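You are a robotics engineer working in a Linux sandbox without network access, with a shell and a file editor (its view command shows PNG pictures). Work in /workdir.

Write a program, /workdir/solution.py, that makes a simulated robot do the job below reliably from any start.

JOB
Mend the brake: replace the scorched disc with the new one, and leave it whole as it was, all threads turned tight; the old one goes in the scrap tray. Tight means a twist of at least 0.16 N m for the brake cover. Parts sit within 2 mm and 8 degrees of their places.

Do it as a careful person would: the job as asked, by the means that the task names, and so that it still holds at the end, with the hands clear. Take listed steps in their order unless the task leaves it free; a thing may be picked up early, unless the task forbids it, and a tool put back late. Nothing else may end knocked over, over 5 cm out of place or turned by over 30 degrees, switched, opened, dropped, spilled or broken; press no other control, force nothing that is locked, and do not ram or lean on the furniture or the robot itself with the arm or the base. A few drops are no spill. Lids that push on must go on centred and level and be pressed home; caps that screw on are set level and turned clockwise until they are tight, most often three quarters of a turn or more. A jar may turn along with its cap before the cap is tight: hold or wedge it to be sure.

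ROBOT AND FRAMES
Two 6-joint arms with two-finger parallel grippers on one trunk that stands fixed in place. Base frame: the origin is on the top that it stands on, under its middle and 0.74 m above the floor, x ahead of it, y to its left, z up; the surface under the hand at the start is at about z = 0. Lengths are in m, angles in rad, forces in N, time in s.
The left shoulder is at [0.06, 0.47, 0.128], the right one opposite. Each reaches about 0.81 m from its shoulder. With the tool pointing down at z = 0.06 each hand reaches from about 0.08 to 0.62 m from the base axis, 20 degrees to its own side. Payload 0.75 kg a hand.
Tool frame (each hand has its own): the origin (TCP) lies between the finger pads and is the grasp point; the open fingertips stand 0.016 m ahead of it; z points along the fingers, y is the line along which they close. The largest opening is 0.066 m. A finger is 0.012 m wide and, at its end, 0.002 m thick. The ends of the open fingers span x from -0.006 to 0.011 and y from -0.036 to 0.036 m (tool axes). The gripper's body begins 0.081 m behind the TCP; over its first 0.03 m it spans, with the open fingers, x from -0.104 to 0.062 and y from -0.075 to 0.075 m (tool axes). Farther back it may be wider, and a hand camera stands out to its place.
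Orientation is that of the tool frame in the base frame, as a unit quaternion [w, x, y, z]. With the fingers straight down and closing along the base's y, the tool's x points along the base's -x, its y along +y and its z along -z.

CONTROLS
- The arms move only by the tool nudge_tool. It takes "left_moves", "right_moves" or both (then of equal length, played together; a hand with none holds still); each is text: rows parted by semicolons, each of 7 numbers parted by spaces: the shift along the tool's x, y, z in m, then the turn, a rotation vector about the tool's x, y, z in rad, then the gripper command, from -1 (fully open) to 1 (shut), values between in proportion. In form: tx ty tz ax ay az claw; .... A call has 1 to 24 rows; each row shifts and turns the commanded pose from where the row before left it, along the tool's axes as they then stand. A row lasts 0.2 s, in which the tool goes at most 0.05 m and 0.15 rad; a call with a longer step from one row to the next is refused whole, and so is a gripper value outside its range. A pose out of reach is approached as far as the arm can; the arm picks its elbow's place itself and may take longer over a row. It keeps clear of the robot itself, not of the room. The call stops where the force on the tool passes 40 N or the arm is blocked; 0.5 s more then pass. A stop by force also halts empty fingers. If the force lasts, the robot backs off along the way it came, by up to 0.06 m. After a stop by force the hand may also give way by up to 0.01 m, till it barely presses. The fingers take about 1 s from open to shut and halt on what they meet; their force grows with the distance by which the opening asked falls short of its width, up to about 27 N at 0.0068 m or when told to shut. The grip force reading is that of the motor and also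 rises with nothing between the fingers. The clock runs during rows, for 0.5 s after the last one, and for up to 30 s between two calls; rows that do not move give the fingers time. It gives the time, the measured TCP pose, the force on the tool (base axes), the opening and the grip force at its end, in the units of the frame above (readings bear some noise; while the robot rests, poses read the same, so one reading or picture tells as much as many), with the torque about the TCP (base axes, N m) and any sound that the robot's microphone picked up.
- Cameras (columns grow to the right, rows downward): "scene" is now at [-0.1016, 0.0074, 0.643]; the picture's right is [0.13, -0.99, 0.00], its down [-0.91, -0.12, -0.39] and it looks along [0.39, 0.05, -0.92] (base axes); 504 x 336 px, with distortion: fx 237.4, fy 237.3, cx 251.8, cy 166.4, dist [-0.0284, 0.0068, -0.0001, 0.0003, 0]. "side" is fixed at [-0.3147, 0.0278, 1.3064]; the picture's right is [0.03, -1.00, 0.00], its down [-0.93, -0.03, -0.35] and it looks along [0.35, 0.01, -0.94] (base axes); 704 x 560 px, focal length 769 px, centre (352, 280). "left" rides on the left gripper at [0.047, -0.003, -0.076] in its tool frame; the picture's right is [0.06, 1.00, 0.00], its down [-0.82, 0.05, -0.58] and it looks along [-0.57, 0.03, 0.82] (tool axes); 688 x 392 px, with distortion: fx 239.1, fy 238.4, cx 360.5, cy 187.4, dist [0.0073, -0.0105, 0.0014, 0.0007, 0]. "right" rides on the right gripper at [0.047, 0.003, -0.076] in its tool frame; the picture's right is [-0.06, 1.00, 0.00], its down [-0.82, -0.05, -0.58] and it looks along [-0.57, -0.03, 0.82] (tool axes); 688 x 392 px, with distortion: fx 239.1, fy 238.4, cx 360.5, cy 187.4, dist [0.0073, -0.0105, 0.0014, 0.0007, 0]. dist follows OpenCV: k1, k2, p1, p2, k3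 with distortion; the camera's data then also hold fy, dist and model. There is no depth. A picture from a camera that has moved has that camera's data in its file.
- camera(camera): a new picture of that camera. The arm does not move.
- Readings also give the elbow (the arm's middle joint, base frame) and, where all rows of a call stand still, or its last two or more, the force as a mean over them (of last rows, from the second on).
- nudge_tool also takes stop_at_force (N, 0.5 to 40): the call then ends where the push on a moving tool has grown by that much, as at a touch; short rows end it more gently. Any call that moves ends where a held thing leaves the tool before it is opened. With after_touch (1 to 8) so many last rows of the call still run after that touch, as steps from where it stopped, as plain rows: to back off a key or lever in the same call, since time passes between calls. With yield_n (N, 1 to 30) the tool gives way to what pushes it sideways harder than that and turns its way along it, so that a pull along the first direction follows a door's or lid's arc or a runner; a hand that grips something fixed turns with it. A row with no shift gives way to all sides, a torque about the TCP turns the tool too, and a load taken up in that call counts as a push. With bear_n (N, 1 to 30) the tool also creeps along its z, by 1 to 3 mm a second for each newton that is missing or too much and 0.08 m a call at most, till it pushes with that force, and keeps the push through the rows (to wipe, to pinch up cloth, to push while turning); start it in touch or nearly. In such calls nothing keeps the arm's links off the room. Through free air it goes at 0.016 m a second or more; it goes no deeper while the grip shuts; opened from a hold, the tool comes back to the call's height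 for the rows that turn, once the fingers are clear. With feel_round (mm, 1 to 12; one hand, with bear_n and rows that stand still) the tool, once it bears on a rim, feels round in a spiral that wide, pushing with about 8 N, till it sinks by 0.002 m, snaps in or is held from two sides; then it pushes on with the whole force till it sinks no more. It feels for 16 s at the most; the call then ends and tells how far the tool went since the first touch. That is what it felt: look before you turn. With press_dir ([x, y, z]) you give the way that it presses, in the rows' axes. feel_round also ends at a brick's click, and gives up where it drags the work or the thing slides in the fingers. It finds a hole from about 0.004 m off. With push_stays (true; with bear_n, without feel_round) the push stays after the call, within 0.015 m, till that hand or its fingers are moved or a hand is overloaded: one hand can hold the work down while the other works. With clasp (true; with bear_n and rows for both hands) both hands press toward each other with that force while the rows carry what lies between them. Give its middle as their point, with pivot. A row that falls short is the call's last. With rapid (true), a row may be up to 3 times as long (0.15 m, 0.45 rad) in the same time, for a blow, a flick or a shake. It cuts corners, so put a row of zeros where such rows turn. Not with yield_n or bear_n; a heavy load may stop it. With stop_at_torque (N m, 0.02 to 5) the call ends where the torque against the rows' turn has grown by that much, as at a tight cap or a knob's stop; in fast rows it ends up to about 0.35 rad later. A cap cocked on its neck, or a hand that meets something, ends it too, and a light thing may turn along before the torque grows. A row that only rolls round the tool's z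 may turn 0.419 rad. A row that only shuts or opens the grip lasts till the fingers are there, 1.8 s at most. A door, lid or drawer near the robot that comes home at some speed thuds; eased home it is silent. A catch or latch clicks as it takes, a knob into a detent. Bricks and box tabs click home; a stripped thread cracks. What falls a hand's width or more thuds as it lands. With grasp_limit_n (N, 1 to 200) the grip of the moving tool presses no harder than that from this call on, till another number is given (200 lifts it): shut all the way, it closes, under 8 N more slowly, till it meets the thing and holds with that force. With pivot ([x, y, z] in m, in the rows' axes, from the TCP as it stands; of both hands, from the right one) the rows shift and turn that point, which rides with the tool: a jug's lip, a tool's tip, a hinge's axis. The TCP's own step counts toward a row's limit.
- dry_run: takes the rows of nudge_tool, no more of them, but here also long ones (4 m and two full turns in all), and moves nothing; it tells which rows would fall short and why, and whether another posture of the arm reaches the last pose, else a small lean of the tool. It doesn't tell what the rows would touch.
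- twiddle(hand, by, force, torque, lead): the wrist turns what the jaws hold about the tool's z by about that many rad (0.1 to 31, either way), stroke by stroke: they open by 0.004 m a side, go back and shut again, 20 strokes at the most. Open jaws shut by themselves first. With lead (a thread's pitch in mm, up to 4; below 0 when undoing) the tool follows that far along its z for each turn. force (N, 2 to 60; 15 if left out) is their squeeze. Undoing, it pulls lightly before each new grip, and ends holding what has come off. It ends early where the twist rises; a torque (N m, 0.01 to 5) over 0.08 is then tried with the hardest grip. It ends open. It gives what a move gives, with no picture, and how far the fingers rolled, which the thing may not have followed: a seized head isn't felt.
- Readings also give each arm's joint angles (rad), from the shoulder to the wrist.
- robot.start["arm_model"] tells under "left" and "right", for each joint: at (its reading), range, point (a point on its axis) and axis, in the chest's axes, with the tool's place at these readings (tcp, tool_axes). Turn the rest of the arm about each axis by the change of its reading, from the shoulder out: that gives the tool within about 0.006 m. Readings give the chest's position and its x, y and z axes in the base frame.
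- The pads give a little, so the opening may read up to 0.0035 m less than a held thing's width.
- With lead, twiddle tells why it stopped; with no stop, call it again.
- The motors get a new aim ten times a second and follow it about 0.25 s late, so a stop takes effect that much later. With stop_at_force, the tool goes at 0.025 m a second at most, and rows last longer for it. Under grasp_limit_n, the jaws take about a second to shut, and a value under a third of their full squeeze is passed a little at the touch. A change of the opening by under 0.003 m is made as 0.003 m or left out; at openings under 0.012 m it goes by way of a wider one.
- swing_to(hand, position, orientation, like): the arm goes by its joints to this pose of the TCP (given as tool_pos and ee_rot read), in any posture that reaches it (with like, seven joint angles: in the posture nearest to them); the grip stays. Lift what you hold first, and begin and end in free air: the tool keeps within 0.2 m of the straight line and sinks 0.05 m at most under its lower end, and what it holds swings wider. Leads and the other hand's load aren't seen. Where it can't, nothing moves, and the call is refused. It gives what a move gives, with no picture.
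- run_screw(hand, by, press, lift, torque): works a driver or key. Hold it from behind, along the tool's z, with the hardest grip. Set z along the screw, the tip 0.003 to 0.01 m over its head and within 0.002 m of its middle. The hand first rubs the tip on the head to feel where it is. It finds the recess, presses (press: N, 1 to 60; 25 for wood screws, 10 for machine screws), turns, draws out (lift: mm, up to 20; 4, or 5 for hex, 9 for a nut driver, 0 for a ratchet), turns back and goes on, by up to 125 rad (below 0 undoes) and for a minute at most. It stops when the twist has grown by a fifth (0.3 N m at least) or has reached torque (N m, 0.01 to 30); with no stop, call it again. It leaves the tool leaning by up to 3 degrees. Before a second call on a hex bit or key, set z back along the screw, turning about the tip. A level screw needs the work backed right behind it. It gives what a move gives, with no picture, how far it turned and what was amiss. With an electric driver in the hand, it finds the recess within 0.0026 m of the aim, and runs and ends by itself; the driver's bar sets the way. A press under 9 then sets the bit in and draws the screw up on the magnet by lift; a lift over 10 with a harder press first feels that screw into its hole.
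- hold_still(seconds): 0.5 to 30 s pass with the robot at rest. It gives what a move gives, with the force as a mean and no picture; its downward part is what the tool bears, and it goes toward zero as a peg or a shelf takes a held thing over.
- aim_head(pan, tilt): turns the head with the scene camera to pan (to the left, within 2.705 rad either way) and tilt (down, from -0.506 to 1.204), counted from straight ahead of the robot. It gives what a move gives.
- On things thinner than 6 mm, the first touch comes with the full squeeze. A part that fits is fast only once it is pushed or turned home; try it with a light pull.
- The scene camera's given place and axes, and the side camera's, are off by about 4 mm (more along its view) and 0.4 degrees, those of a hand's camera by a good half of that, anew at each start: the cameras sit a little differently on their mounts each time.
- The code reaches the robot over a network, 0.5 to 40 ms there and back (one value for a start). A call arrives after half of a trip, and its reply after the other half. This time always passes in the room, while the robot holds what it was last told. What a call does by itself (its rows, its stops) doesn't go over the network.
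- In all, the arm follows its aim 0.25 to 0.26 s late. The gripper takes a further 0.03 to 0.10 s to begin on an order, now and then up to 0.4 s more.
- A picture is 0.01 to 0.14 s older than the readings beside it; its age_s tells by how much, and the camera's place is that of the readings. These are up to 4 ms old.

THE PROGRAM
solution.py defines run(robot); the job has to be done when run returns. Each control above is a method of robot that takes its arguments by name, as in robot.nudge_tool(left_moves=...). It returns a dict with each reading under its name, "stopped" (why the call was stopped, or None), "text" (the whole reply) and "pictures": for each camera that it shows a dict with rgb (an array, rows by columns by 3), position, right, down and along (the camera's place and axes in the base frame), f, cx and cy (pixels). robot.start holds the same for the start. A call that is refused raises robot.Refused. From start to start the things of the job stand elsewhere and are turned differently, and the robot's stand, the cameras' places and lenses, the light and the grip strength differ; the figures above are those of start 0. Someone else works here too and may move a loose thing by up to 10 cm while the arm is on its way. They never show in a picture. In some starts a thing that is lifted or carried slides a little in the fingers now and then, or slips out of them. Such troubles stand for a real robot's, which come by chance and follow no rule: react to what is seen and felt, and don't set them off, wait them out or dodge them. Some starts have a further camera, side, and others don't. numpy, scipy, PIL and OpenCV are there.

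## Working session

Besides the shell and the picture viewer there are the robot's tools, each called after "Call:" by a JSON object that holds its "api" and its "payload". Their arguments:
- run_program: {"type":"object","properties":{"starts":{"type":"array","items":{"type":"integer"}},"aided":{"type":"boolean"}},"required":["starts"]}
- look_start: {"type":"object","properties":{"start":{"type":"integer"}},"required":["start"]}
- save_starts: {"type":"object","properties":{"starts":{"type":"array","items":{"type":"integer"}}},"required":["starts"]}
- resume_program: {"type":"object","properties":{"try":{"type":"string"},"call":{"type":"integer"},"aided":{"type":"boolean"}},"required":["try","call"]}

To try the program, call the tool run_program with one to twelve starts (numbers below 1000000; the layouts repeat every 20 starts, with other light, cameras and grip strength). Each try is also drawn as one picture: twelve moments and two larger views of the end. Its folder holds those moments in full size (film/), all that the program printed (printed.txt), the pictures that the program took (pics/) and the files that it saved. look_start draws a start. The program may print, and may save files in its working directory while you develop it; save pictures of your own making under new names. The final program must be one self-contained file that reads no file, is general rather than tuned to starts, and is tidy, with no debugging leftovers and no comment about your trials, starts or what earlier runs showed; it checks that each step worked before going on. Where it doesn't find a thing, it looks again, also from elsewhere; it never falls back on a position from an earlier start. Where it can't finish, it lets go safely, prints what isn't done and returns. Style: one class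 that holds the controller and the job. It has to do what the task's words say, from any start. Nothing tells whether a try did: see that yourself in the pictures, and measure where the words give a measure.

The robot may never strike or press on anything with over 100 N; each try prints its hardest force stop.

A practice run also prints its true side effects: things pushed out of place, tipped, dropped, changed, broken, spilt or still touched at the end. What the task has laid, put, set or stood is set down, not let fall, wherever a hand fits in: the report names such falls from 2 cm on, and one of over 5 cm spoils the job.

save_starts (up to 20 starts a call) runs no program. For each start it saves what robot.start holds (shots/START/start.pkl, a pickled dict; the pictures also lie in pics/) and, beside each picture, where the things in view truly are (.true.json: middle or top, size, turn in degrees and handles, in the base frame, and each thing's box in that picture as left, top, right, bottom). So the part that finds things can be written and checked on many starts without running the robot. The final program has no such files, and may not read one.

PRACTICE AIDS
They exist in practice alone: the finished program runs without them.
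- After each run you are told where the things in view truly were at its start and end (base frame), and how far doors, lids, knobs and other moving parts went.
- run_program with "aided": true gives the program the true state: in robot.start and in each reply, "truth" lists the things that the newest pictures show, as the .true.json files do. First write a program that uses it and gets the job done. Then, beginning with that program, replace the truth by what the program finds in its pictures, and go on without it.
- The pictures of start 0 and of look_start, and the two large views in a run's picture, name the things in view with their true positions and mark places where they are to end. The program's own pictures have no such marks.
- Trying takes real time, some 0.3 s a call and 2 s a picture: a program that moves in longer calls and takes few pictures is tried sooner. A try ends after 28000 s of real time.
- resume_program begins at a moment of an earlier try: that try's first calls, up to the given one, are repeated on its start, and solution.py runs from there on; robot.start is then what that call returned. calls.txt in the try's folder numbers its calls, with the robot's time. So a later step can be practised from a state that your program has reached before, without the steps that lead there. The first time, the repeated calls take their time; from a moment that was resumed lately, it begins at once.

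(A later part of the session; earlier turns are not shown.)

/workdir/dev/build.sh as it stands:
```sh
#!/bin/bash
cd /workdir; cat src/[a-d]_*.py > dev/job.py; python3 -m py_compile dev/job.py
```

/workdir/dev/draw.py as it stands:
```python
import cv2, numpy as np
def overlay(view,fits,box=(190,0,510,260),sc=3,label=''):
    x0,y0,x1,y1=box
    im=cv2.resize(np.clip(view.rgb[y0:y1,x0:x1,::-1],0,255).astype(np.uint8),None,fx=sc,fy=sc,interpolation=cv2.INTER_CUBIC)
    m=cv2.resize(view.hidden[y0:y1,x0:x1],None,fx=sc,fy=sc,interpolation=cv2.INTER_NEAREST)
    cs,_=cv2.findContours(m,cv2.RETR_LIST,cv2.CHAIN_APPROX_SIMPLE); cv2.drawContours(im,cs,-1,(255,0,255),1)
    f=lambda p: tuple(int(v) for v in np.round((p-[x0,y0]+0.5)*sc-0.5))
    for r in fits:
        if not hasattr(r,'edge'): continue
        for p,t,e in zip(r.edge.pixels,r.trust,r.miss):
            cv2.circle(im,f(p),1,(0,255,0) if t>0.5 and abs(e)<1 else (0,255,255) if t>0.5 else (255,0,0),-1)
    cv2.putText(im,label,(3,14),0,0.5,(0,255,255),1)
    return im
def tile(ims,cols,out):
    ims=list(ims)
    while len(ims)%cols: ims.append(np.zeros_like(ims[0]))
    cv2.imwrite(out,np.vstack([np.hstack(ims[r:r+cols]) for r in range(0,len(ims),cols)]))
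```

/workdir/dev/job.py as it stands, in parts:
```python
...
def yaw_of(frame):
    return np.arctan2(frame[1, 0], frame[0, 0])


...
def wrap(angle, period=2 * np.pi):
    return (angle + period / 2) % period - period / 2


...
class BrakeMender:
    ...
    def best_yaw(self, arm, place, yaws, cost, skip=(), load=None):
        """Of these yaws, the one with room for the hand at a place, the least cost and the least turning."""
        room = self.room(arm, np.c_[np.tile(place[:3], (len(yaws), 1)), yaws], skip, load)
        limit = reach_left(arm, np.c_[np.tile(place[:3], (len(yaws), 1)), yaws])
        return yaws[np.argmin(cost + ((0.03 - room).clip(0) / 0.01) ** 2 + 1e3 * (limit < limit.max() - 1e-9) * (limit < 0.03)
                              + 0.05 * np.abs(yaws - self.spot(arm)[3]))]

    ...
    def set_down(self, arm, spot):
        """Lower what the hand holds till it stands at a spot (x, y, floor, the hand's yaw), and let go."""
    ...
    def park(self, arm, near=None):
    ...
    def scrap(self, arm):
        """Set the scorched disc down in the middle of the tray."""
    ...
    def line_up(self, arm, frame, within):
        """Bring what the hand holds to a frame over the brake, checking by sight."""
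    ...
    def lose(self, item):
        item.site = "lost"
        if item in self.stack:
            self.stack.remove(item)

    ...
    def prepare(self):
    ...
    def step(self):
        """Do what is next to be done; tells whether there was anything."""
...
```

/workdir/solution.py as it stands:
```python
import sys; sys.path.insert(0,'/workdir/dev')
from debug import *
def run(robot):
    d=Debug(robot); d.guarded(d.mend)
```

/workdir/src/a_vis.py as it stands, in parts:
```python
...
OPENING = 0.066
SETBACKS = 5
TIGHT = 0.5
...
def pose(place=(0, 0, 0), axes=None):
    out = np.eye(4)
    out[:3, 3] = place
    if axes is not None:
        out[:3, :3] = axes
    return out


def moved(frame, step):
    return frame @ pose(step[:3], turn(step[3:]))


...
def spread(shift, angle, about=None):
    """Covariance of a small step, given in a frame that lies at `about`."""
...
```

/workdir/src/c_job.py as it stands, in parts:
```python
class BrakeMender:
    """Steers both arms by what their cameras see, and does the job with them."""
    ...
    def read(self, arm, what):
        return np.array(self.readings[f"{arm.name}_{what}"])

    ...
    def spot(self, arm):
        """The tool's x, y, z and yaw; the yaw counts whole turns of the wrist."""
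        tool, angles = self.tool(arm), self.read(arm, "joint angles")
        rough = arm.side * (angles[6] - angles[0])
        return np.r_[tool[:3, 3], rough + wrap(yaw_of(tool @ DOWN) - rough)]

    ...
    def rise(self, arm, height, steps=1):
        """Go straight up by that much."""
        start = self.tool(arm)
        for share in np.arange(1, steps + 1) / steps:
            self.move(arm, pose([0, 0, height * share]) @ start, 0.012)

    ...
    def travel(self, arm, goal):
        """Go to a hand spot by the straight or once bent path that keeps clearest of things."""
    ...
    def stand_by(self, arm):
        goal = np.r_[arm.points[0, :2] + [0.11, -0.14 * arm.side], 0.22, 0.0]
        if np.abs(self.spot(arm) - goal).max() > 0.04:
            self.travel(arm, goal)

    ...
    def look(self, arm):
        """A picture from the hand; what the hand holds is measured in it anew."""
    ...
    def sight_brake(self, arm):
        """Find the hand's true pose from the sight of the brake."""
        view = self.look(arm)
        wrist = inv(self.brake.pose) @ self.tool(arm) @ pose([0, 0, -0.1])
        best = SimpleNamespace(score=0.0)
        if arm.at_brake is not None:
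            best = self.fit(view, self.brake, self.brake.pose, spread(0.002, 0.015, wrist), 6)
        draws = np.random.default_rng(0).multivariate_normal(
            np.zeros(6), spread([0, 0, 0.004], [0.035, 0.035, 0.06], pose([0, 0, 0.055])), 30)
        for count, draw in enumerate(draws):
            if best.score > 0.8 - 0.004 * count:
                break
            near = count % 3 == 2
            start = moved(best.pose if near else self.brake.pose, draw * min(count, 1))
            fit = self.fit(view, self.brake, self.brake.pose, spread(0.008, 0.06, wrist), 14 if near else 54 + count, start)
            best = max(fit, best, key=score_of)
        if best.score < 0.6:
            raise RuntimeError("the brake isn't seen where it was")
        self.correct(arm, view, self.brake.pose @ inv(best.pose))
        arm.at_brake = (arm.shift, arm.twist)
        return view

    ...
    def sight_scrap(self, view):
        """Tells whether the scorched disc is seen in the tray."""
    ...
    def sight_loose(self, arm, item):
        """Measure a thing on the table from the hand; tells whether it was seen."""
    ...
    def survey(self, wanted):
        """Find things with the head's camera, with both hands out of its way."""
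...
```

```bash
cd /workdir && cat src/d_job.py && cat dev/debug.py
```

```text
    # Handling

    def over(self, item, height, yaw):
        """The hand spot that far above its hold on a part."""
        return np.r_[item.pose[:2, 3], item.pose[2, 3] + item.hold + height, yaw]

    def holding(self, arm, frame):
        """The tool pose that puts what the hand holds at a frame."""
        return frame @ inv(arm.grip)

    def best_yaw(self, arm, place, yaws, cost, skip=(), load=None):
        """Of these yaws, the one with room for the hand at a place, the least cost and the least turning."""
        room = self.room(arm, np.c_[np.tile(place[:3], (len(yaws), 1)), yaws], skip, load)
        limit = reach_left(arm, np.c_[np.tile(place[:3], (len(yaws), 1)), yaws])
        return yaws[np.argmin(cost + ((0.03 - room).clip(0) / 0.01) ** 2 + 1e3 * (limit < limit.max() - 1e-9) * (limit < 0.03)
                              + 0.05 * np.abs(yaws - self.spot(arm)[3]))]

    def grasp_yaw(self, arm, item):
        """Keyed parts are taken so that the fingers will come down beside the brake's pins."""
        yaws = yaw_of(item.pose) + np.radians(np.arange(-450, 450, 7.5))
        skew = np.abs(wrap(yaws - yaw_of(item.pose), item.period)) if item.period else 0 * yaws
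        return self.best_yaw(arm, self.over(item, 0, 0), yaws, skew ** 2 + 100 * (skew > 1), [item])

    def brake_yaw(self, arm, height, offset=0.0, period=np.pi):
        yaws = yaw_of(self.brake.pose) + offset + period * np.arange(-6, 7)
        skew = wrap(yaws - yaw_of(self.brake.pose), np.pi)
        place = np.r_[self.brake.pose[:2, 3], height]
        return self.best_yaw(arm, place, yaws, skew ** 2 + 0.1 * np.abs(yaws), [self.brake, *self.stack])

    def go_to_brake(self, arm, height, yaw):
        if arm.at_brake is not None:
            arm.shift, arm.twist = arm.at_brake
        for back in (0.0, 0.02, 0.04):
            self.travel(arm, np.r_[self.brake.pose[:2, 3] + back * np.array([np.cos(yaw), np.sin(yaw)]), height + back, yaw])
            try:
                return self.sight_brake(arm)
            except RuntimeError:
                if back > 0.03:
                    raise

    def close_on(self, arm, item, yaw):
        self.settle(arm, level(self.over(item, 0, yaw)) @ DOWN, 0.001)
        self.set_jaws(arm, 0)
        if not self.holds(arm, item):
            self.set_jaws(arm, item.width + 0.024)
            raise RuntimeError(f"the fingers missed the {item.name}")
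        arm.load, arm.grip = item, inv(self.tool(arm)) @ item.pose
        arm.grip[1, 3] = 0

    def let_go(self, arm):
        """Open without pressing, first only a little, and draw the hand up clear."""
        item, arm.load = arm.load, None
        self.relax(arm)
        self.set_jaws(arm, item.width + 0.01)
        self.rise(arm, 0.028)
        self.set_jaws(arm, item.width + 0.024)

    def pick_up(self, arm, item):
        """Take a part from the table, following it if it has been moved."""
        self.set_jaws(arm, item.width + 0.024)
        yaw, height = self.grasp_yaw(arm, item), 0.06
        for _ in range(8):
            aimed = self.over(item, height, yaw)
            if height > 0.05:
                self.travel(arm, aimed)
            else:
                self.settle(arm, level(aimed) @ DOWN, 0.002)
            if not self.sight_loose(arm, item):
                self.lose(item)
                raise RuntimeError(f"the {item.name} isn't where it was")
            off, turned = np.hypot(*(item.pose[:2, 3] - aimed[:2])), self.grasp_yaw(arm, item) - yaw
            if off < 0.006 and height < 0.05 and abs(turned) < 0.3:
                break
            height = 0.028 if off < 0.025 and abs(turned) < 0.3 else 0.06
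            yaw += turned
        else:
            raise RuntimeError(f"the hand didn't come over the {item.name}")
        self.close_on(arm, item, yaw)
        item.site = "hand"
        self.rise(arm, 0.025)
        self.look(arm)

    def grasp_on_brake(self, arm, item, yaw):
        self.set_jaws(arm, item.width + 0.024)
        self.go_to_brake(arm, item.pose[2, 3] + item.hold + 0.04, yaw)
        self.settle(arm, level(self.over(item, 0.026, yaw)) @ DOWN, 0.002)
        if not self.sight_seated(self.sight_brake(arm), item):
            self.lose(item)
            raise RuntimeError(f"the {item.name} isn't seen on the brake")
        self.close_on(arm, item, yaw)

    def lift_off(self, arm, item):
        """Draw the uppermost part off the brake."""
        if item is self.cover:
            self.unscrew(arm)
        else:
            self.grasp_on_brake(arm, item, self.brake_yaw(arm, item.seat + item.hold))
        self.stack.remove(item)
        item.site = "hand"
        self.rise(arm, item.entry[0] + 0.014 - item.pose[2, 3], 4)
        self.look(arm)

    def stroke(self, arm):
        """The widest range of yaw through which the hand is free to turn the cover."""
        yaws = np.arange(-6.3, 6.3, 0.05)
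        spots = np.c_[np.tile(self.over(self.cover, 0, 0)[:3], (len(yaws), 1)), yaws]
        free = (self.room(arm, spots, [self.brake, *self.stack]) > 0.008) & (reach_left(arm, spots) > 0.02)
        run = max(np.split(yaws, np.flatnonzero(~free)), key=len)
        if len(run) < 12:
            raise RuntimeError("there is no room to turn the cover")
        return run[1], run[-1]

    def comes_free(self, arm):
        """Pull lightly at what the hand holds; tells whether it gives."""
        start = self.tool(arm)
        arm.strain = np.zeros(6)
        self.move(arm, pose([0, 0, 0.008]) @ start)
        if self.tool(arm)[2, 3] - start[2, 3] > 0.004:
            return True
        self.relax(arm)
        return False

    def unscrew(self, arm):
        low, high = self.stroke(arm)
        for _ in range(int(45 / (high - low)) + 1):
            self.grasp_on_brake(arm, self.cover, low)
            self.relax(arm)
            self.roll(arm, high - low)
            if self.comes_free(arm):
                return
            self.let_go(arm)
            self.roll(arm, low - high)
        raise RuntimeError("the cover doesn't come off")

    def set_down(self, arm, spot):
        """Lower what the hand holds till it stands at a spot (x, y, floor, the hand's yaw), and let go."""
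        item = arm.load
        frame = level(np.r_[spot[:3], yaw_of(item.pose) + spot[3] - self.spot(arm)[3]])
        self.settle(arm, self.holding(arm, pose([0, 0, 0.012]) @ frame), 0.003)
        if not self.lower(arm, self.holding(arm, pose([0, 0, -0.02]) @ frame), 8):
            raise RuntimeError(f"the {item.name} found nothing to stand on")
        item.pose, item.site = level([*item.pose[:2, 3], spot[2], yaw_of(item.pose)]), "table"
        self.let_go(arm)

    def parking(self, arm, item, near):
        """A hand spot where the table is bare and there is room to take the part up again."""
        grid = np.stack(np.meshgrid(np.arange(-0.04, 0.45, 0.02), np.arange(-0.38, 0.39, 0.02), 0), -1).reshape(-1, 3)
        bare = paint_mask(self.overview, TABLE)
        for angle in np.arange(8) * np.pi / 4:
            rim = grid + (item.radius + 0.02) * np.array([np.cos(angle), np.sin(angle), 0])
            grid = grid[sample(bare, project(self.overview, carry(inv(self.overview.pose), rim))) > 0]
        spots = np.vstack([np.c_[grid[:, :2], np.full((len(grid), 2), [item.hold, yaw])]
                           for yaw in np.arange(-2, 3) * np.pi / 2])
        gap = self.gaps(spots[:, :3] * [1, 1, 0], [item]) - item.radius
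        reach = reach_left(arm, spots + [0, 0, 0.06, 0])
        cost = np.hypot(*(spots[:, :2] - near).T) + 0.02 * np.abs(spots[:, 3]) + 4 * (0.065 - gap).clip(0)
        cost += 10 * (0.035 - self.room(arm, spots)).clip(0) + 10 * (0.03 - reach).clip(0)
        if not len(spots):
            raise RuntimeError(f"there is no place to put the {item.name}")
        return spots[cost.argmin()]

    def park(self, arm, near=None):
        item = arm.load
        spot = self.parking(arm, item, self.brake.pose[:2, 3] + [0, 0.1 * arm.side] if near is None else near)
        self.travel(arm, spot + [0, 0, 0.03, 0])
        self.look(arm)
        self.set_down(arm, spot * [1, 1, 0, 1])
        if not self.sight_loose(arm, item):
            self.lose(item)

    def scrap(self, arm):
        """Set the scorched disc down in the middle of the tray."""
        item = arm.load
        for _ in range(4):
            place = self.tray.pose[:3, 3] + [0, 0, item.hold + 0.004]
            yaws = np.radians(np.arange(-360, 360, 15.0))
            yaw = self.best_yaw(arm, place, yaws, 0.1 * np.abs(yaws), [self.tray])
            self.travel(arm, np.r_[place + 0.04 * np.array([np.cos(yaw), np.sin(yaw), 0]) + [0, 0, 0.08], yaw])
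            if not self.sight_loose(arm, self.tray):
                self.survey([self.tray])
                continue
            place = self.tray.pose[:3, 3] + [0, 0, item.hold + 0.004]
            self.travel(arm, np.r_[place + [0, 0, 0.045], yaw])
            if self.sight_loose(arm, self.tray) and np.hypot(*(self.tray.pose[:2, 3] - place[:2])) < 0.015:
                break
        else:
            raise RuntimeError("the hand didn't come over the tray")
        self.set_down(arm, np.r_[self.tray.pose[:2, 3], 0.004, yaw])
        self.rise(arm, 0.03)
        if not self.sight_scrap(self.look(arm)):
            self.lose(item)

    def line_up(self, arm, frame, within):
        """Bring what the hand holds to a frame over the brake, checking by sight."""
        for _ in range(4):
            self.settle(arm, self.holding(arm, frame), within)
            self.sight_brake(arm)
            miss = step_between(frame, arm.load.pose)
            if np.hypot(*miss[:2]) < within + 0.0003 and np.abs(miss[3:]).max() < 0.02:
                return

    def put_on(self, arm):
        """Lower the held part on to the brake till it lies in its place, and let go."""
        item = arm.load
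        offset = wrap(self.spot(arm)[3] - yaw_of(item.pose), item.period) if item.period else 0.0
        yaw = self.brake_yaw(arm, item.seat + item.hold, offset, item.period or np.pi)
        self.go_to_brake(arm, item.entry[0] + item.hold + 0.018, yaw)
        turned = yaw_of(item.pose)
        if item.period:
            turned -= wrap(turned - yaw_of(self.brake.pose), item.period)
        foot = level([*self.brake.pose[:2, 3], 0, turned])
        for _ in range(4):
            self.line_up(arm, pose([0, 0, item.entry[0] + 0.008]) @ foot, 0.001)
            self.line_up(arm, pose([0, 0, item.entry[1] + 0.004]) @ foot, 0.0005)
            self.lower(arm, self.holding(arm, pose([0, 0, item.seat - 0.006]) @ foot), 12, 0.007)
            self.sight_brake(arm)
            if item.pose[2, 3] < item.seat + item.slack:
                break
            self.relax(arm)
            self.rise(arm, item.entry[0] + 0.008 - item.pose[2, 3], 2)
        else:
            raise RuntimeError(f"the {item.name} doesn't go down into its place")
        self.let_go(arm)
        self.stack.append(item)
        item.site = "brake"
        if not self.sight_seated(self.sight_brake(arm), item) or item.pose[2, 3] > item.seat + item.slack:
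            self.lose(item)
            raise RuntimeError(f"the {item.name} doesn't lie in its place")

    def tighten(self, arm):
        """Turn the cover home in strokes, the last bit slowly, until the twist is well over what is asked."""
        low, high = self.stroke(arm)
        for _ in range(int(45 / (high - low)) + 1):
            self.grasp_on_brake(arm, self.cover, high)
            self.move(arm, pose([0, 0, -0.003]) @ self.tool(arm))
            rising = self.roll(arm, low - high, 0.2, stop_at_torque=0.16)
            while rising and self.spot(arm)[3] > low and self.read(arm, "ft_torque")[2] < TIGHT:
                self.roll(arm, -0.04)
            tight = rising and self.read(arm, "ft_torque")[2] >= TIGHT
            self.let_go(arm)
            if tight and self.sight_seated(self.sight_brake(arm), self.cover) and self.cover.pose[2, 3] < self.cover.seat + 0.0015:
                self.tight = True
                return
            self.roll(arm, high - self.spot(arm)[3])
        raise RuntimeError("the cover doesn't get tight")

    # Finding lost parts

    def lose(self, item):
        item.site = "lost"
        if item in self.stack:
            self.stack.remove(item)

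    def seek_on_brake(self, arm, item):
        """Look whether a lost part lies in its place on the brake."""
        self.go_to_brake(arm, item.entry[0] + item.hold + 0.03, self.brake_yaw(arm, item.seat + item.hold))
        view = self.sight_brake(arm)
        last, item.pose = item.pose, self.brake.pose @ pose([0, 0, item.seat + item.slack / 2])
        if self.sight_seated(view, item) and item.pose[2, 3] < item.seat + item.slack:
            self.stack.append(item)
            item.site = "brake"
            return True
        item.pose = last
        return False

    def seek(self, item):
        """Find a lost part: from the hand where it was last, then from the head."""
        arm = self.use(min(self.arms, key=lambda arm: np.linalg.norm(self.spot(arm)[:2] - item.pose[:2, 3])))
        self.set_jaws(arm, OPENING)
        if np.hypot(*(item.pose - self.brake.pose)[:2, 3]) < 0.06 and self.seek_on_brake(arm, item):
            return
        if item is self.old_disc and self.sight_scrap(self.look(arm)):
            return
        item.pose = level([*item.pose[:2, 3], 0, yaw_of(item.pose)])
        if self.sight_loose(arm, item):
            item.site = "table"
        else:
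            self.survey([item])

    # The job

    def prepare(self):
        for arm in self.arms:
            view = make_view(self.robot.start["pictures"][arm.name])
            mount = inv(view.pose) @ self.read_pose(arm)
            first = fit_fingers(view, mount, self.read(arm, "width"))
            self.stand_by(arm)
            second = fit_fingers(self.picture(arm.name), mount, self.read(arm, "width"))
            arm.mount = max(first, second, key=lambda fit: fit[1])[0]
        self.survey([self.leaflet, self.brake, self.tray, self.new_disc])
        for item in self.stack:
            item.pose, item.site = self.brake.pose @ pose([0, 0, item.seat]), "brake"

    def use(self, arm):
        for other in self.arms:
            if other is not arm:
                self.stand_by(other)
        return arm

    def margin(self, arm, *items):
        """How easily the arm reaches all these things, in m."""
        places = np.array([item.pose[:3, 3] + [0, 0, 0.12 if item is self.brake else 0.08] for item in items])
        off = places - arm.points[1]
        return reach_left(arm, np.c_[places, np.arctan2(off[:, 1], off[:, 0])]).min()

    def bring(self, item, put, goal):
        """Take a part with the arm that is best placed, and put it away. If no arm reaches both the
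        part and its goal, it is set down on the way for the other."""
        arm = next((arm for arm in self.arms if arm.load is item), None)
        if arm is None:
            arm = max(self.arms, key=lambda arm: self.margin(arm, item, goal))
            if self.margin(arm, item, goal) < 0:
                arm = max(self.arms, key=lambda arm: self.margin(arm, item))
            (self.lift_off if item in self.stack else self.pick_up)(self.use(arm), item)
        if self.margin(arm, goal) < 0:
            self.park(arm, self.brake.pose[:2, 3] * [0.5, 0])
        else:
            put(arm)

    def step(self):
        """Do what is next to be done; tells whether there was anything."""
        whole = [self.new_disc, self.magnet, self.cover]
        held = [arm.load for arm in self.arms if arm.load is not None]
        lost = [item for item in (*whole, self.old_disc) if item.site == "lost"]
        if lost:
            self.seek(lost[0])
        elif held or self.stack != whole[:len(self.stack)]:
            item = (held or self.stack)[-1]
            if item is self.old_disc:
                self.bring(item, self.scrap, self.tray)
            else:
                fits = self.stack + [item] == whole[:len(self.stack) + 1]
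                self.bring(item, self.put_on if fits else self.park, self.brake)
        elif self.old_disc.site != "tray":
            self.bring(self.old_disc, self.scrap, self.tray)
        elif self.stack != whole:
            self.bring(whole[len(self.stack)], self.put_on, self.brake)
        elif not self.tight:
            self.tighten(self.use(max(self.arms, key=lambda arm: self.margin(arm, self.brake))))
        else:
            return False
        return True

    def recover(self):
        """After a setback, take the hands out of the work."""
        for arm in self.arms:
            if arm.load in self.stack:
                self.let_go(arm)
            elif self.spot(arm)[2] < 0.18:
                self.relax(arm)
                self.rise(arm, 0.03, 2)

    def mend(self):
        setbacks, upset = 0, False
        while setbacks < SETBACKS:
            try:
                if upset:
                    self.recover()
                    upset = False
                if self.cover.pose is None:
                    self.prepare()
                if not self.step():
                    break
            except (RuntimeError, self.robot.Refused) as trouble:
                print("Setback:", trouble)
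                setbacks, upset = setbacks + 1, True
        for arm in self.arms:
            self.stand_by(arm)
import sys, pickle, time, traceback, os
sys.path.insert(0,'/workdir/dev')
from job import *
from draw import overlay
np.set_printoptions(precision=1,suppress=True,linewidth=200,sign=' ')
NAMES={'cover':'brake cover','magnet':'brake magnet','scorched disc':'scorched disc','new disc':'disc','tray':'scrap tray'}
class Rec:
    """robot proxy that counts calls"""
    def __init__(s,robot): s.r=robot; s.start=robot.start; s.Refused=robot.Refused; s.n=0; s.truth={}; s.last=robot.start
    def __getattr__(s,k):
        f=getattr(s.r,k)
        def g(**a):
            s.n+=1; r=f(**a)
            for t in r.get('truth') or []: s.truth[t['name']]=t
            if k=='camera': s.pic=r['pictures'][a['camera']]
            return r
        return g
class Debug(BrakeMender):
    mute=False; KEEP=('tight',); depth=0; quiet=('move','send','shift_joints'); SAVE=True
    def __init__(s,robot):
        super().__init__(Rec(robot)); s.f=open('log.txt','a'); s.j=open('joints.txt','a'); s.t0=time.time(); s.fits=[]; s.view=None; os.makedirs('o',exist_ok=True)
    def log(s,*a):
        print('%4d'%s.robot.n,'  '*s.depth,*a,file=s.f,flush=True)
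    def tr(s,item):
        t=s.robot.truth.get(NAMES.get(item.name))
        return '' if not t else 'T(%s y%s t%s)'%(' '.join('%d'%round(1000*x) for x in t['centre']),t['yaw'],t.get('tilt'))
    def rel(s,P):
        o=step_between(s.brake.pose,P) if s.brake.pose is not None else np.zeros(6)
        B=inv(s.brake.pose)@P if s.brake.pose is not None else P
        return '%s tilt%s yaw %.1f'%(B[:3,3]*1000,np.degrees(B[:2,2])*np.sign(B[2,2]),np.degrees(yaw_of(B)))
    def flush(s):
        if s.view is not None and s.SAVE:
            v=s.view; best={}
            for n,f in s.fits:
                if n not in best or f.score>best[n].score: best[n]=f
            H,W=v.hidden.shape
            im=overlay(v,list(best.values()),box=(0,0,W,H) if W<600 else (170,0,550,300),sc=2,label='%d '%s.vn+' '.join('%s %.2f'%(n,f.score) for n,f in best.items()))
            cv2.imwrite('o/%04d.jpg'%s.vn,im)
        s.view=None; s.fits=[]
    def picture(s,camera):
        s.flush(); v=super().picture(camera); s.view=v; s.vn=s.robot.n
        arm=[a for a in s.arms if a.name==camera]
        if s.SAVE: pickle.dump(dict(pic=s.robot.pic,r={k:x for k,x in s.readings.items() if k not in('pictures','text')},truth=dict(s.robot.truth),state=s.state()),open('o/%04d.pkl'%s.vn,'wb'))
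        return v
    def fit(s,view,item,frame,cov,search=0,start=None):
        f=super().fit(view,item,frame,cov,search,start); s.fits.append((item.name,f))
        if view.hidden.shape[1]>600 and not s.mute: s.log('fit',item.name,'s%d'%search,'%.2f n%d'%(f.score,f.count),s.rel(f.pose),s.tr(item))
        return f
    def correct(s,arm,view,change):
        super().correct(arm,view,change)
        s.log('err',arm.shift*1000,np.degrees(turn_of(arm.twist)),'tool',s.rel(s.tool(arm)@DOWN),*(('load',s.rel(arm.load.pose),'grip',arm.grip[:3,3]*1000,np.degrees(arm.grip[:2,2])) if arm.load else ()))
    def send(s,arm,rows,**o):
        try: return super().send(arm,rows,**o)
        finally:
            r=s.readings; n=arm.name
            s.log('>',n[0],len(rows),s.rel(s.tool(arm)@DOWN),'F',np.array(r.get(n+'_mean force',r[n+'_wrist_force'])),'Mz %.2f'%r[n+'_ft_torque'][2],'w %.1f'%(1000*r[n+'_width']),'st',s.strain(arm)*1000,s.tr(arm.load) if arm.load else '',r['stopped'] or '',r.get('sound') or r.get('sounds') or '')
    def shift_joints(s,arm,change,pace=0.03):
        b=s.joints(arm); p=arm.play.copy()
        super().shift_joints(arm,change,pace)
        print(s.robot.n,arm.name[0],sys._getframe(2).f_code.co_name,*np.round(1000*np.r_[p,change,s.joints(arm)-b],2),file=s.j,flush=True)
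    def measure_load(s,arm,view):
        n=len(s.fits); s.mute=True; super().measure_load(arm,view); s.mute=False
        s.log('load',arm.load.name,'%.2f/%.2f'%(s.fits[n][1].score,max(f.score for _,f in s.fits[n:])),s.rel(arm.load.pose),s.tr(arm.load))
    def state(s):
        return dict(arms=s.arms,things=s.things,stack=s.stack,**{k:getattr(s,k) for k in getattr(s,'KEEP',()) if hasattr(s,k)})
    def save(s,tag):
        pickle.dump({**s.state(),'overview':s.overview},open('state_%d_%s.pkl'%(s.robot.n,tag),'wb'))
    def restore(s,path):
        d=pickle.load(open(path,'rb')); fresh=make_things()
        for k,v in d.items(): setattr(s,k,v)
        for a,b in zip(s.things,fresh):
            for k,v in vars(b).items():
                if k not in('pose','site'): setattr(a,k,v)
        s.brake, s.tray, s.leaflet, s.cover, s.magnet, s.old_disc, s.new_disc = s.things
        if s.overview is None: s.overview=pickle.load(open([f for f in __import__('glob').glob(os.path.dirname(path)+'/../state_*')][0],'rb'))['overview']
    def guarded(s,f):
        try: f()
        except Exception:
            s.log(traceback.format_exc()); print(traceback.format_exc()[-600:])
        finally:
            s.flush(); print('calls',s.robot.n,'real %.0f'%(time.time()-s.t0))
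def _wrap(name):
    base=getattr(BrakeMender,name)
    def f(s,*a,**k):
        if name in('step',): s.save(name)
        s.log('==',name,*[x.name for x in a if hasattr(x,'name')],'t=%.0f'%s.readings['time_s']); s.depth+=1
        try:
            r=base(s,*a,**k)
            if isinstance(r,(bool,np.bool_,float,tuple)): s.log('->',r)
            return r
        except RuntimeError as e:
            if not getattr(e,'told',0): s.log('!!',e); e.told=1
            raise
        finally: s.depth-=1
    setattr(Debug,name,f)
for n in 'prepare survey step bring seek seek_on_brake sight_scrap lift_off unscrew pick_up grasp_on_brake close_on let_go set_down park scrap put_on tighten line_up lower settle travel comes_free sight_seated sight_loose stroke recover'.split():
    if hasattr(BrakeMender,n): _wrap(n)
```

```bash
cd /workdir && ls runs | tail -30; grep -n "tray" runs/019_start25/log.txt | cut -c1-200 | head -30; cat dev/off.py dev/mont.py dev/draw.py
```

```text
016_start2
016_start3
016_start5
016_start7
017_start1
017_start10
017_start13
017_start16
017_start5
017_start7
018_start1
018_start10
018_start13
018_start16
018_start2
018_start3
018_start5
018_start7
019_start19
019_start20
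019_start21
019_start22
019_start23
019_start24
019_start25
019_start26
019_start27
019_start28
019_start29
019_start30
222: 113    == bring scorched disc tray t=144
252: 128        == sight_loose right tray t=162
253: 129          fit tray s24 0.53 n26 [  48.8 -262.7    4.5] tilt[ 0.1  0.1] yaw 92.8 T(201 -293 14 y-89.0 t0)
254: 129          fit tray s24 0.55 n27 [  63.7 -261.9    4.6] tilt[ 0.2 -0. ] yaw 92.7 T(201 -293 14 y-89.0 t0)
259: 131        == sight_loose right tray t=164
260: 132          fit tray s24 0.36 n24 [  63.3 -262.7    4. ] tilt[ 0.2  0. ] yaw 90.5 T(201 -293 14 y-89.0 t0)
261: 132          fit tray s24 0.68 n28 [  43.2 -263.3    3.8] tilt[ 0.2  0. ] yaw 93.3 T(201 -293 14 y-89.0 t0)
266: 134        == sight_loose right tray t=166
267: 135          fit tray s24 0.98 n46 [  37.3 -262.9    5.6] tilt[ 0.8 -0.1] yaw 91.9 T(201 -293 14 y-89.0 t0)
272: 137        == sight_loose right tray t=169
273: 138          fit tray s24 0.77 n37 [  40.3 -263.5    3.7] tilt[ 0.4  0.2] yaw 91.1 T(201 -293 14 y-89.0 t0)
274: 138          fit tray s24 0.79 n30 [  24.3 -263.8    3.9] tilt[ 0.5  0. ] yaw 91.2 T(201 -293 14 y-89.0 t0)
"""offline replay of a saved picture"""
import sys,pickle,glob,time
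sys.path.insert(0,'/workdir/dev')
from job import *
from draw import overlay,tile
np.set_printoptions(precision=1,suppress=True,linewidth=200,sign=' ')
class Fake:
    def __init__(s,pic): s.pic=pic
    def camera(s,camera): return {'pictures':{camera:s.pic}}
class Off(BrakeMender):
        d=pickle.load(open(path,'rb')); s.d=d; s.robot=Fake(d['pic']); s.readings=d['r']; s.truth=d['truth']
        for k,v in d['state'].items(): setattr(s,k,v)
        for a,b in zip(s.things,make_things()):
            for k,v in vars(b).items():
                if k not in('pose','site'): setattr(a,k,v)
        s.brake, s.tray, s.leaflet, s.cover, s.magnet, s.old_disc, s.new_disc = s.things
        p=np.array(d['pic']['position']); s.arm=min(s.arms,key=lambda a:np.linalg.norm(np.array(d['r'][a.name+'_tool_pos'])-p))
        s.fits=[]
    def fit(s,view,item,*a,**k):
        f=super().fit(view,item,*a,**k); s.fits.append((item.name,f)); s.view=view; return f
    def rel(s,P):
        B=inv(s.brake.pose)@P
        return '%s tilt%s yaw %.1f'%(B[:3,3]*1000,np.degrees(B[:2,2])*np.sign(B[2,2]),np.degrees(yaw_of(B)))
    def draw(s,label='',box=(170,0,550,300),sc=2):
        best={}
        for n,f in s.fits:
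            if n not in best or f.score>best[n].score: best[n]=f
        return overlay(s.view,list(best.values()),box=box,sc=sc,label=label+' '+' '.join('%s %.2f'%(n,f.score) for n,f in best.items()))
import sys, pickle, cv2, numpy as np, glob
# usage: mont.py out cols scale x0,y0,x1,y1 files...
def load(f):
    if f.endswith('.pkl'): return pickle.load(open(f,'rb'))['pic']['rgb'][:,:,::-1].copy()
    return cv2.imread(f)
out,cols,sc,box=sys.argv[1],int(sys.argv[2]),float(sys.argv[3]),sys.argv[4]
ims=[]
for f in sys.argv[5:]:
    i=load(f)
    if box!='-':
        x0,y0,x1,y1=map(int,box.split(',')); i=i[y0:y1,x0:x1]
    i=cv2.resize(i,None,fx=sc,fy=sc,interpolation=cv2.INTER_CUBIC if sc>1 else cv2.INTER_AREA)
    cv2.putText(i,f.split('/')[-1][:-4],(3,14),0,0.5,(0,255,255),1); ims.append(i)
H=max(i.shape[0] for i in ims); W=max(i.shape[1] for i in ims)
ims=[cv2.copyMakeBorder(i,0,H-i.shape[0],0,W-i.shape[1],cv2.BORDER_CONSTANT) for i in ims]
while len(ims)%cols: ims.append(np.zeros_like(ims[0]))
cv2.imwrite(out,np.vstack([np.hstack(ims[r:r+cols]) for r in range(0,len(ims),cols)]))
import cv2, numpy as np
def overlay(view,fits,box=(190,0,510,260),sc=3,label=''):
    x0,y0,x1,y1=box
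    im=cv2.resize(np.clip(view.rgb[y0:y1,x0:x1,::-1],0,255).astype(np.uint8),None,fx=sc,fy=sc,interpolation=cv2.INTER_CUBIC)
    m=cv2.resize(view.hidden[y0:y1,x0:x1],None,fx=sc,fy=sc,interpolation=cv2.INTER_NEAREST)
    cs,_=cv2.findContours(m,cv2.RETR_LIST,cv2.CHAIN_APPROX_SIMPLE); cv2.drawContours(im,cs,-1,(255,0,255),1)
    f=lambda p: tuple(int(v) for v in np.round((p-[x0,y0]+0.5)*sc-0.5))
    for r in fits:
        if not hasattr(r,'edge'): continue
        for p,t,e in zip(r.edge.pixels,r.trust,r.miss):
            cv2.circle(im,f(p),1,(0,255,0) if t>0.5 and abs(e)<1 else (0,255,255) if t>0.5 else (255,0,0),-1)
    cv2.putText(im,label,(3,14),0,0.5,(0,255,255),1)
    return im
def tile(ims,cols,out):
    ims=list(ims)
    while len(ims)%cols: ims.append(np.zeros_like(ims[0]))
    cv2.imwrite(out,np.vstack([np.hstack(ims[r:r+cols]) for r in range(0,len(ims),cols)]))
```

```bash
cd /workdir && python3 dev/mont.py v/m.png 2 1 - runs/019_start25/o/0129.pkl runs/019_start25/o/0132.pkl runs/019_start25/o/0135.pkl runs/019_start25/o/0138.pkl; ls runs/019_start25; cat runs/019_start25/printed.txt | tail -20
```

```text
calls.txt
film
film.png
joints.txt
log.txt
o
pics
printed.txt
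solution.py
state_113_step.pkl
state_147_step.pkl
state_149_step.pkl
state_190_step.pkl
state_230_step.pkl
state_260_step.pkl
state_332_step.pkl
state_6_step.pkl
state_88_step.pkl
calls 335 real 344
```

View /workdir/v/m.png

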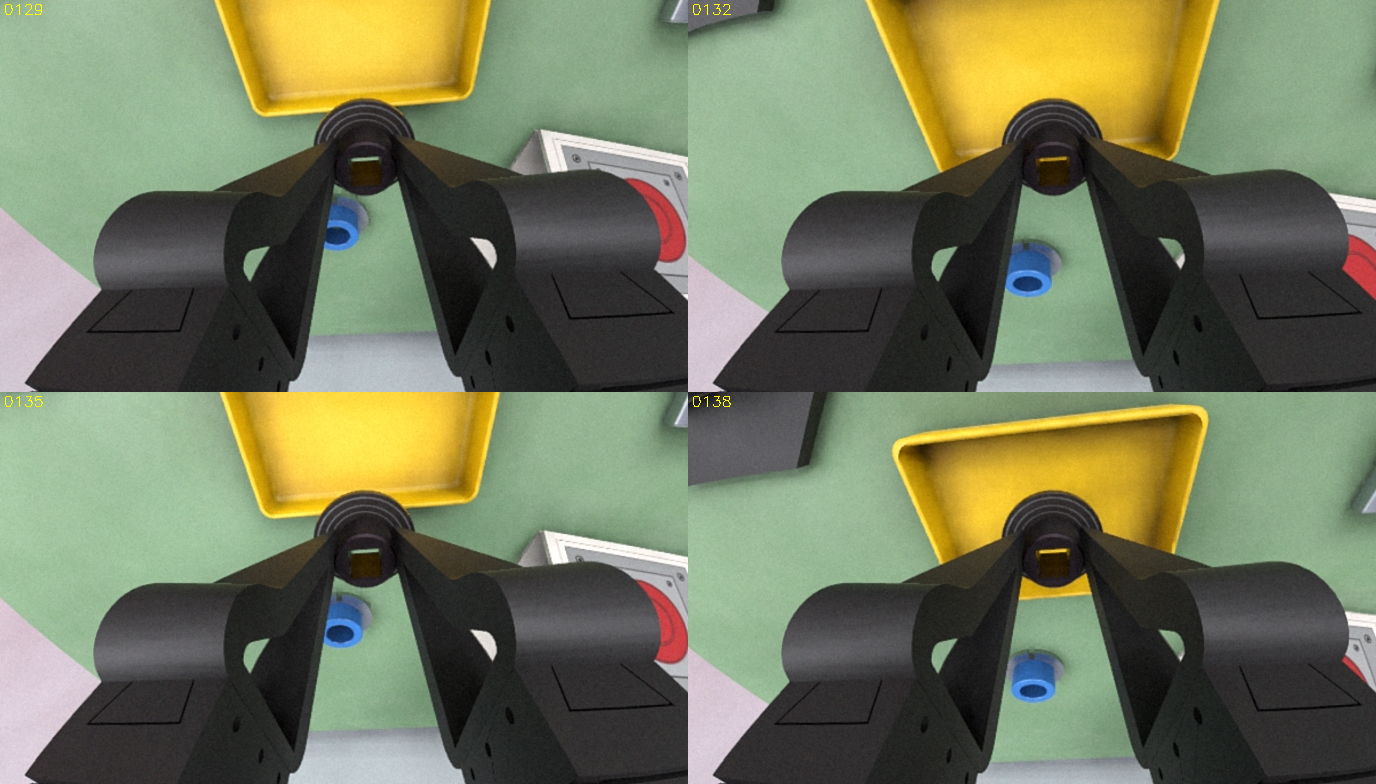

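```bash
cd /workdir && python3 - <<'EOF'
import re
p='src/d_job.py'; s=open(p).read()
a=s.index('    def scrap(self, arm):'); b=s.index('    def line_up(')
s=s[:a]+'''    def scrap(self, arm):
        """Set the scorched disc down in the middle of the tray."""
        item, height = arm.load, 0.11
        for _ in range(6):
            place = self.tray.pose[:3, 3] + [0, 0, item.hold + 0.004]
            yaws = np.radians(np.arange(-360, 360, 10.0))
            skew = wrap(yaws - yaw_of(self.tray.pose) - np.pi / 2, np.pi)
            yaw = self.best_yaw(arm, place, yaws, 2 * skew ** 2, [self.tray])
            self.travel(arm, np.r_[place + [-0.012 * np.cos(yaw), -0.012 * np.sin(yaw), height], yaw])
            if not self.sight_loose(arm, self.tray):
                self.survey([self.tray])
            off = np.hypot(*(self.tray.pose[:2, 3] - place[:2]))
            if off < 0.012 and height < 0.1 and self.spot(arm)[2] < 0.1:
                break
            height = 0.05 if off < 0.03 else 0.11
        else:
            raise RuntimeError("the hand didn't come over the tray")
        self.travel(arm, np.r_[self.tray.pose[:2, 3], item.hold + 0.04, yaw])
        self.set_down(arm, np.r_[self.tray.pose[:2, 3], 0.004, yaw])
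        self.rise(arm, 0.03)
        if not self.sight_scrap(self.look(arm)):
            self.lose(item)

'''+s[b:]
a=s.index('    def mend(self):')
s=s[:a]+'''    def attempt(self, action, *arguments):
        """Run an action; tells whether it went through."""
        try:
            action(*arguments)
        except (RuntimeError, self.robot.Refused) as trouble:
            print("Setback:", trouble)
            return False
        return True

    def work(self):
        if self.cover.pose is None:
            self.prepare()
        while self.step():
            pass

    def retire(self, arm):
        """Set down what the hand still holds, and take the hand out of the way."""
        if arm.load is not None:
            self.park(arm)
        self.stand_by(arm)

    def mend(self):
        for _ in range(SETBACKS):
            if self.attempt(self.work):
                break
            self.attempt(self.recover)
        for arm in self.arms:
            if not self.attempt(self.retire, arm):
                self.attempt(self.retire, arm)
        undone = [f"the {item.name} isn't in the brake" for item in (self.new_disc, self.magnet, self.cover)
                  if item not in self.stack]
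        undone += ["the scorched disc isn't in the scrap tray"] * (self.old_disc.site != "tray")
        undone += ["the cover isn't tight"] * (not self.tight)
        print("Not done: " + "; ".join(undone) if undone else "The brake is mended.")
'''
open(p,'w').write(s)
p='src/c_job.py'; s=open(p).read()
old=s[s.index('        for count, draw in enumerate(draws):'):s.index('        if best.score < 0.6:\n            raise RuntimeError("the brake isn')]
new='''        for count, draw in enumerate(draws):
            if best.score > 0.8 - 0.004 * count:
                break
            near = count % 3 == 2
            start = moved(best.pose if near else self.brake.pose, draw * min(count, 1))
            fit = self.fit(view, self.brake, self.brake.pose, spread(0.008, 0.06, wrist), 14 if near else 54 + count, start)
            agreed = min(fit.score, best.score) > 0.62 and np.abs(fit.pose - best.pose)[:3, 3].max() < 0.0015
            best = max(fit, best, key=score_of)
            if agreed:
                break
'''
s=s.replace(old,new).replace('best = SimpleNamespace(score=0.0)\n        if arm.at_brake','best = SimpleNamespace(score=0.0, pose=self.brake.pose)\n        if arm.at_brake')
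open(p,'w').write(s)
p='src/a_vis.py'; s=open(p).read(); s=s.replace('SETBACKS = 5','SETBACKS = 14'); open(p,'w').write(s)
EOF
cat > src/0_doc.py <<'EOF'
"""Mends the brake: takes off its cover and magnet, puts the scorched disc in the scrap tray, fits the
new disc, and puts the magnet and the cover back, turning the cover tight.

Things are found by fitting simple solids to the edges in the pictures. The arms' readings are
corrected by the sight of the work from the hand, and every step is checked before the next."""
EOF
cat > dev/final.sh <<'EOF'
#!/bin/bash
cd /workdir; dev/build.sh; (cat src/0_doc.py dev/job.py; printf '\n\ndef run(robot):\n    BrakeMender(robot).mend()\n') > solution.py; python3 -m py_compile solution.py; wc -l solution.py
EOF
chmod +x dev/final.sh; dev/final.sh
```

```text
1306 solution.py
```

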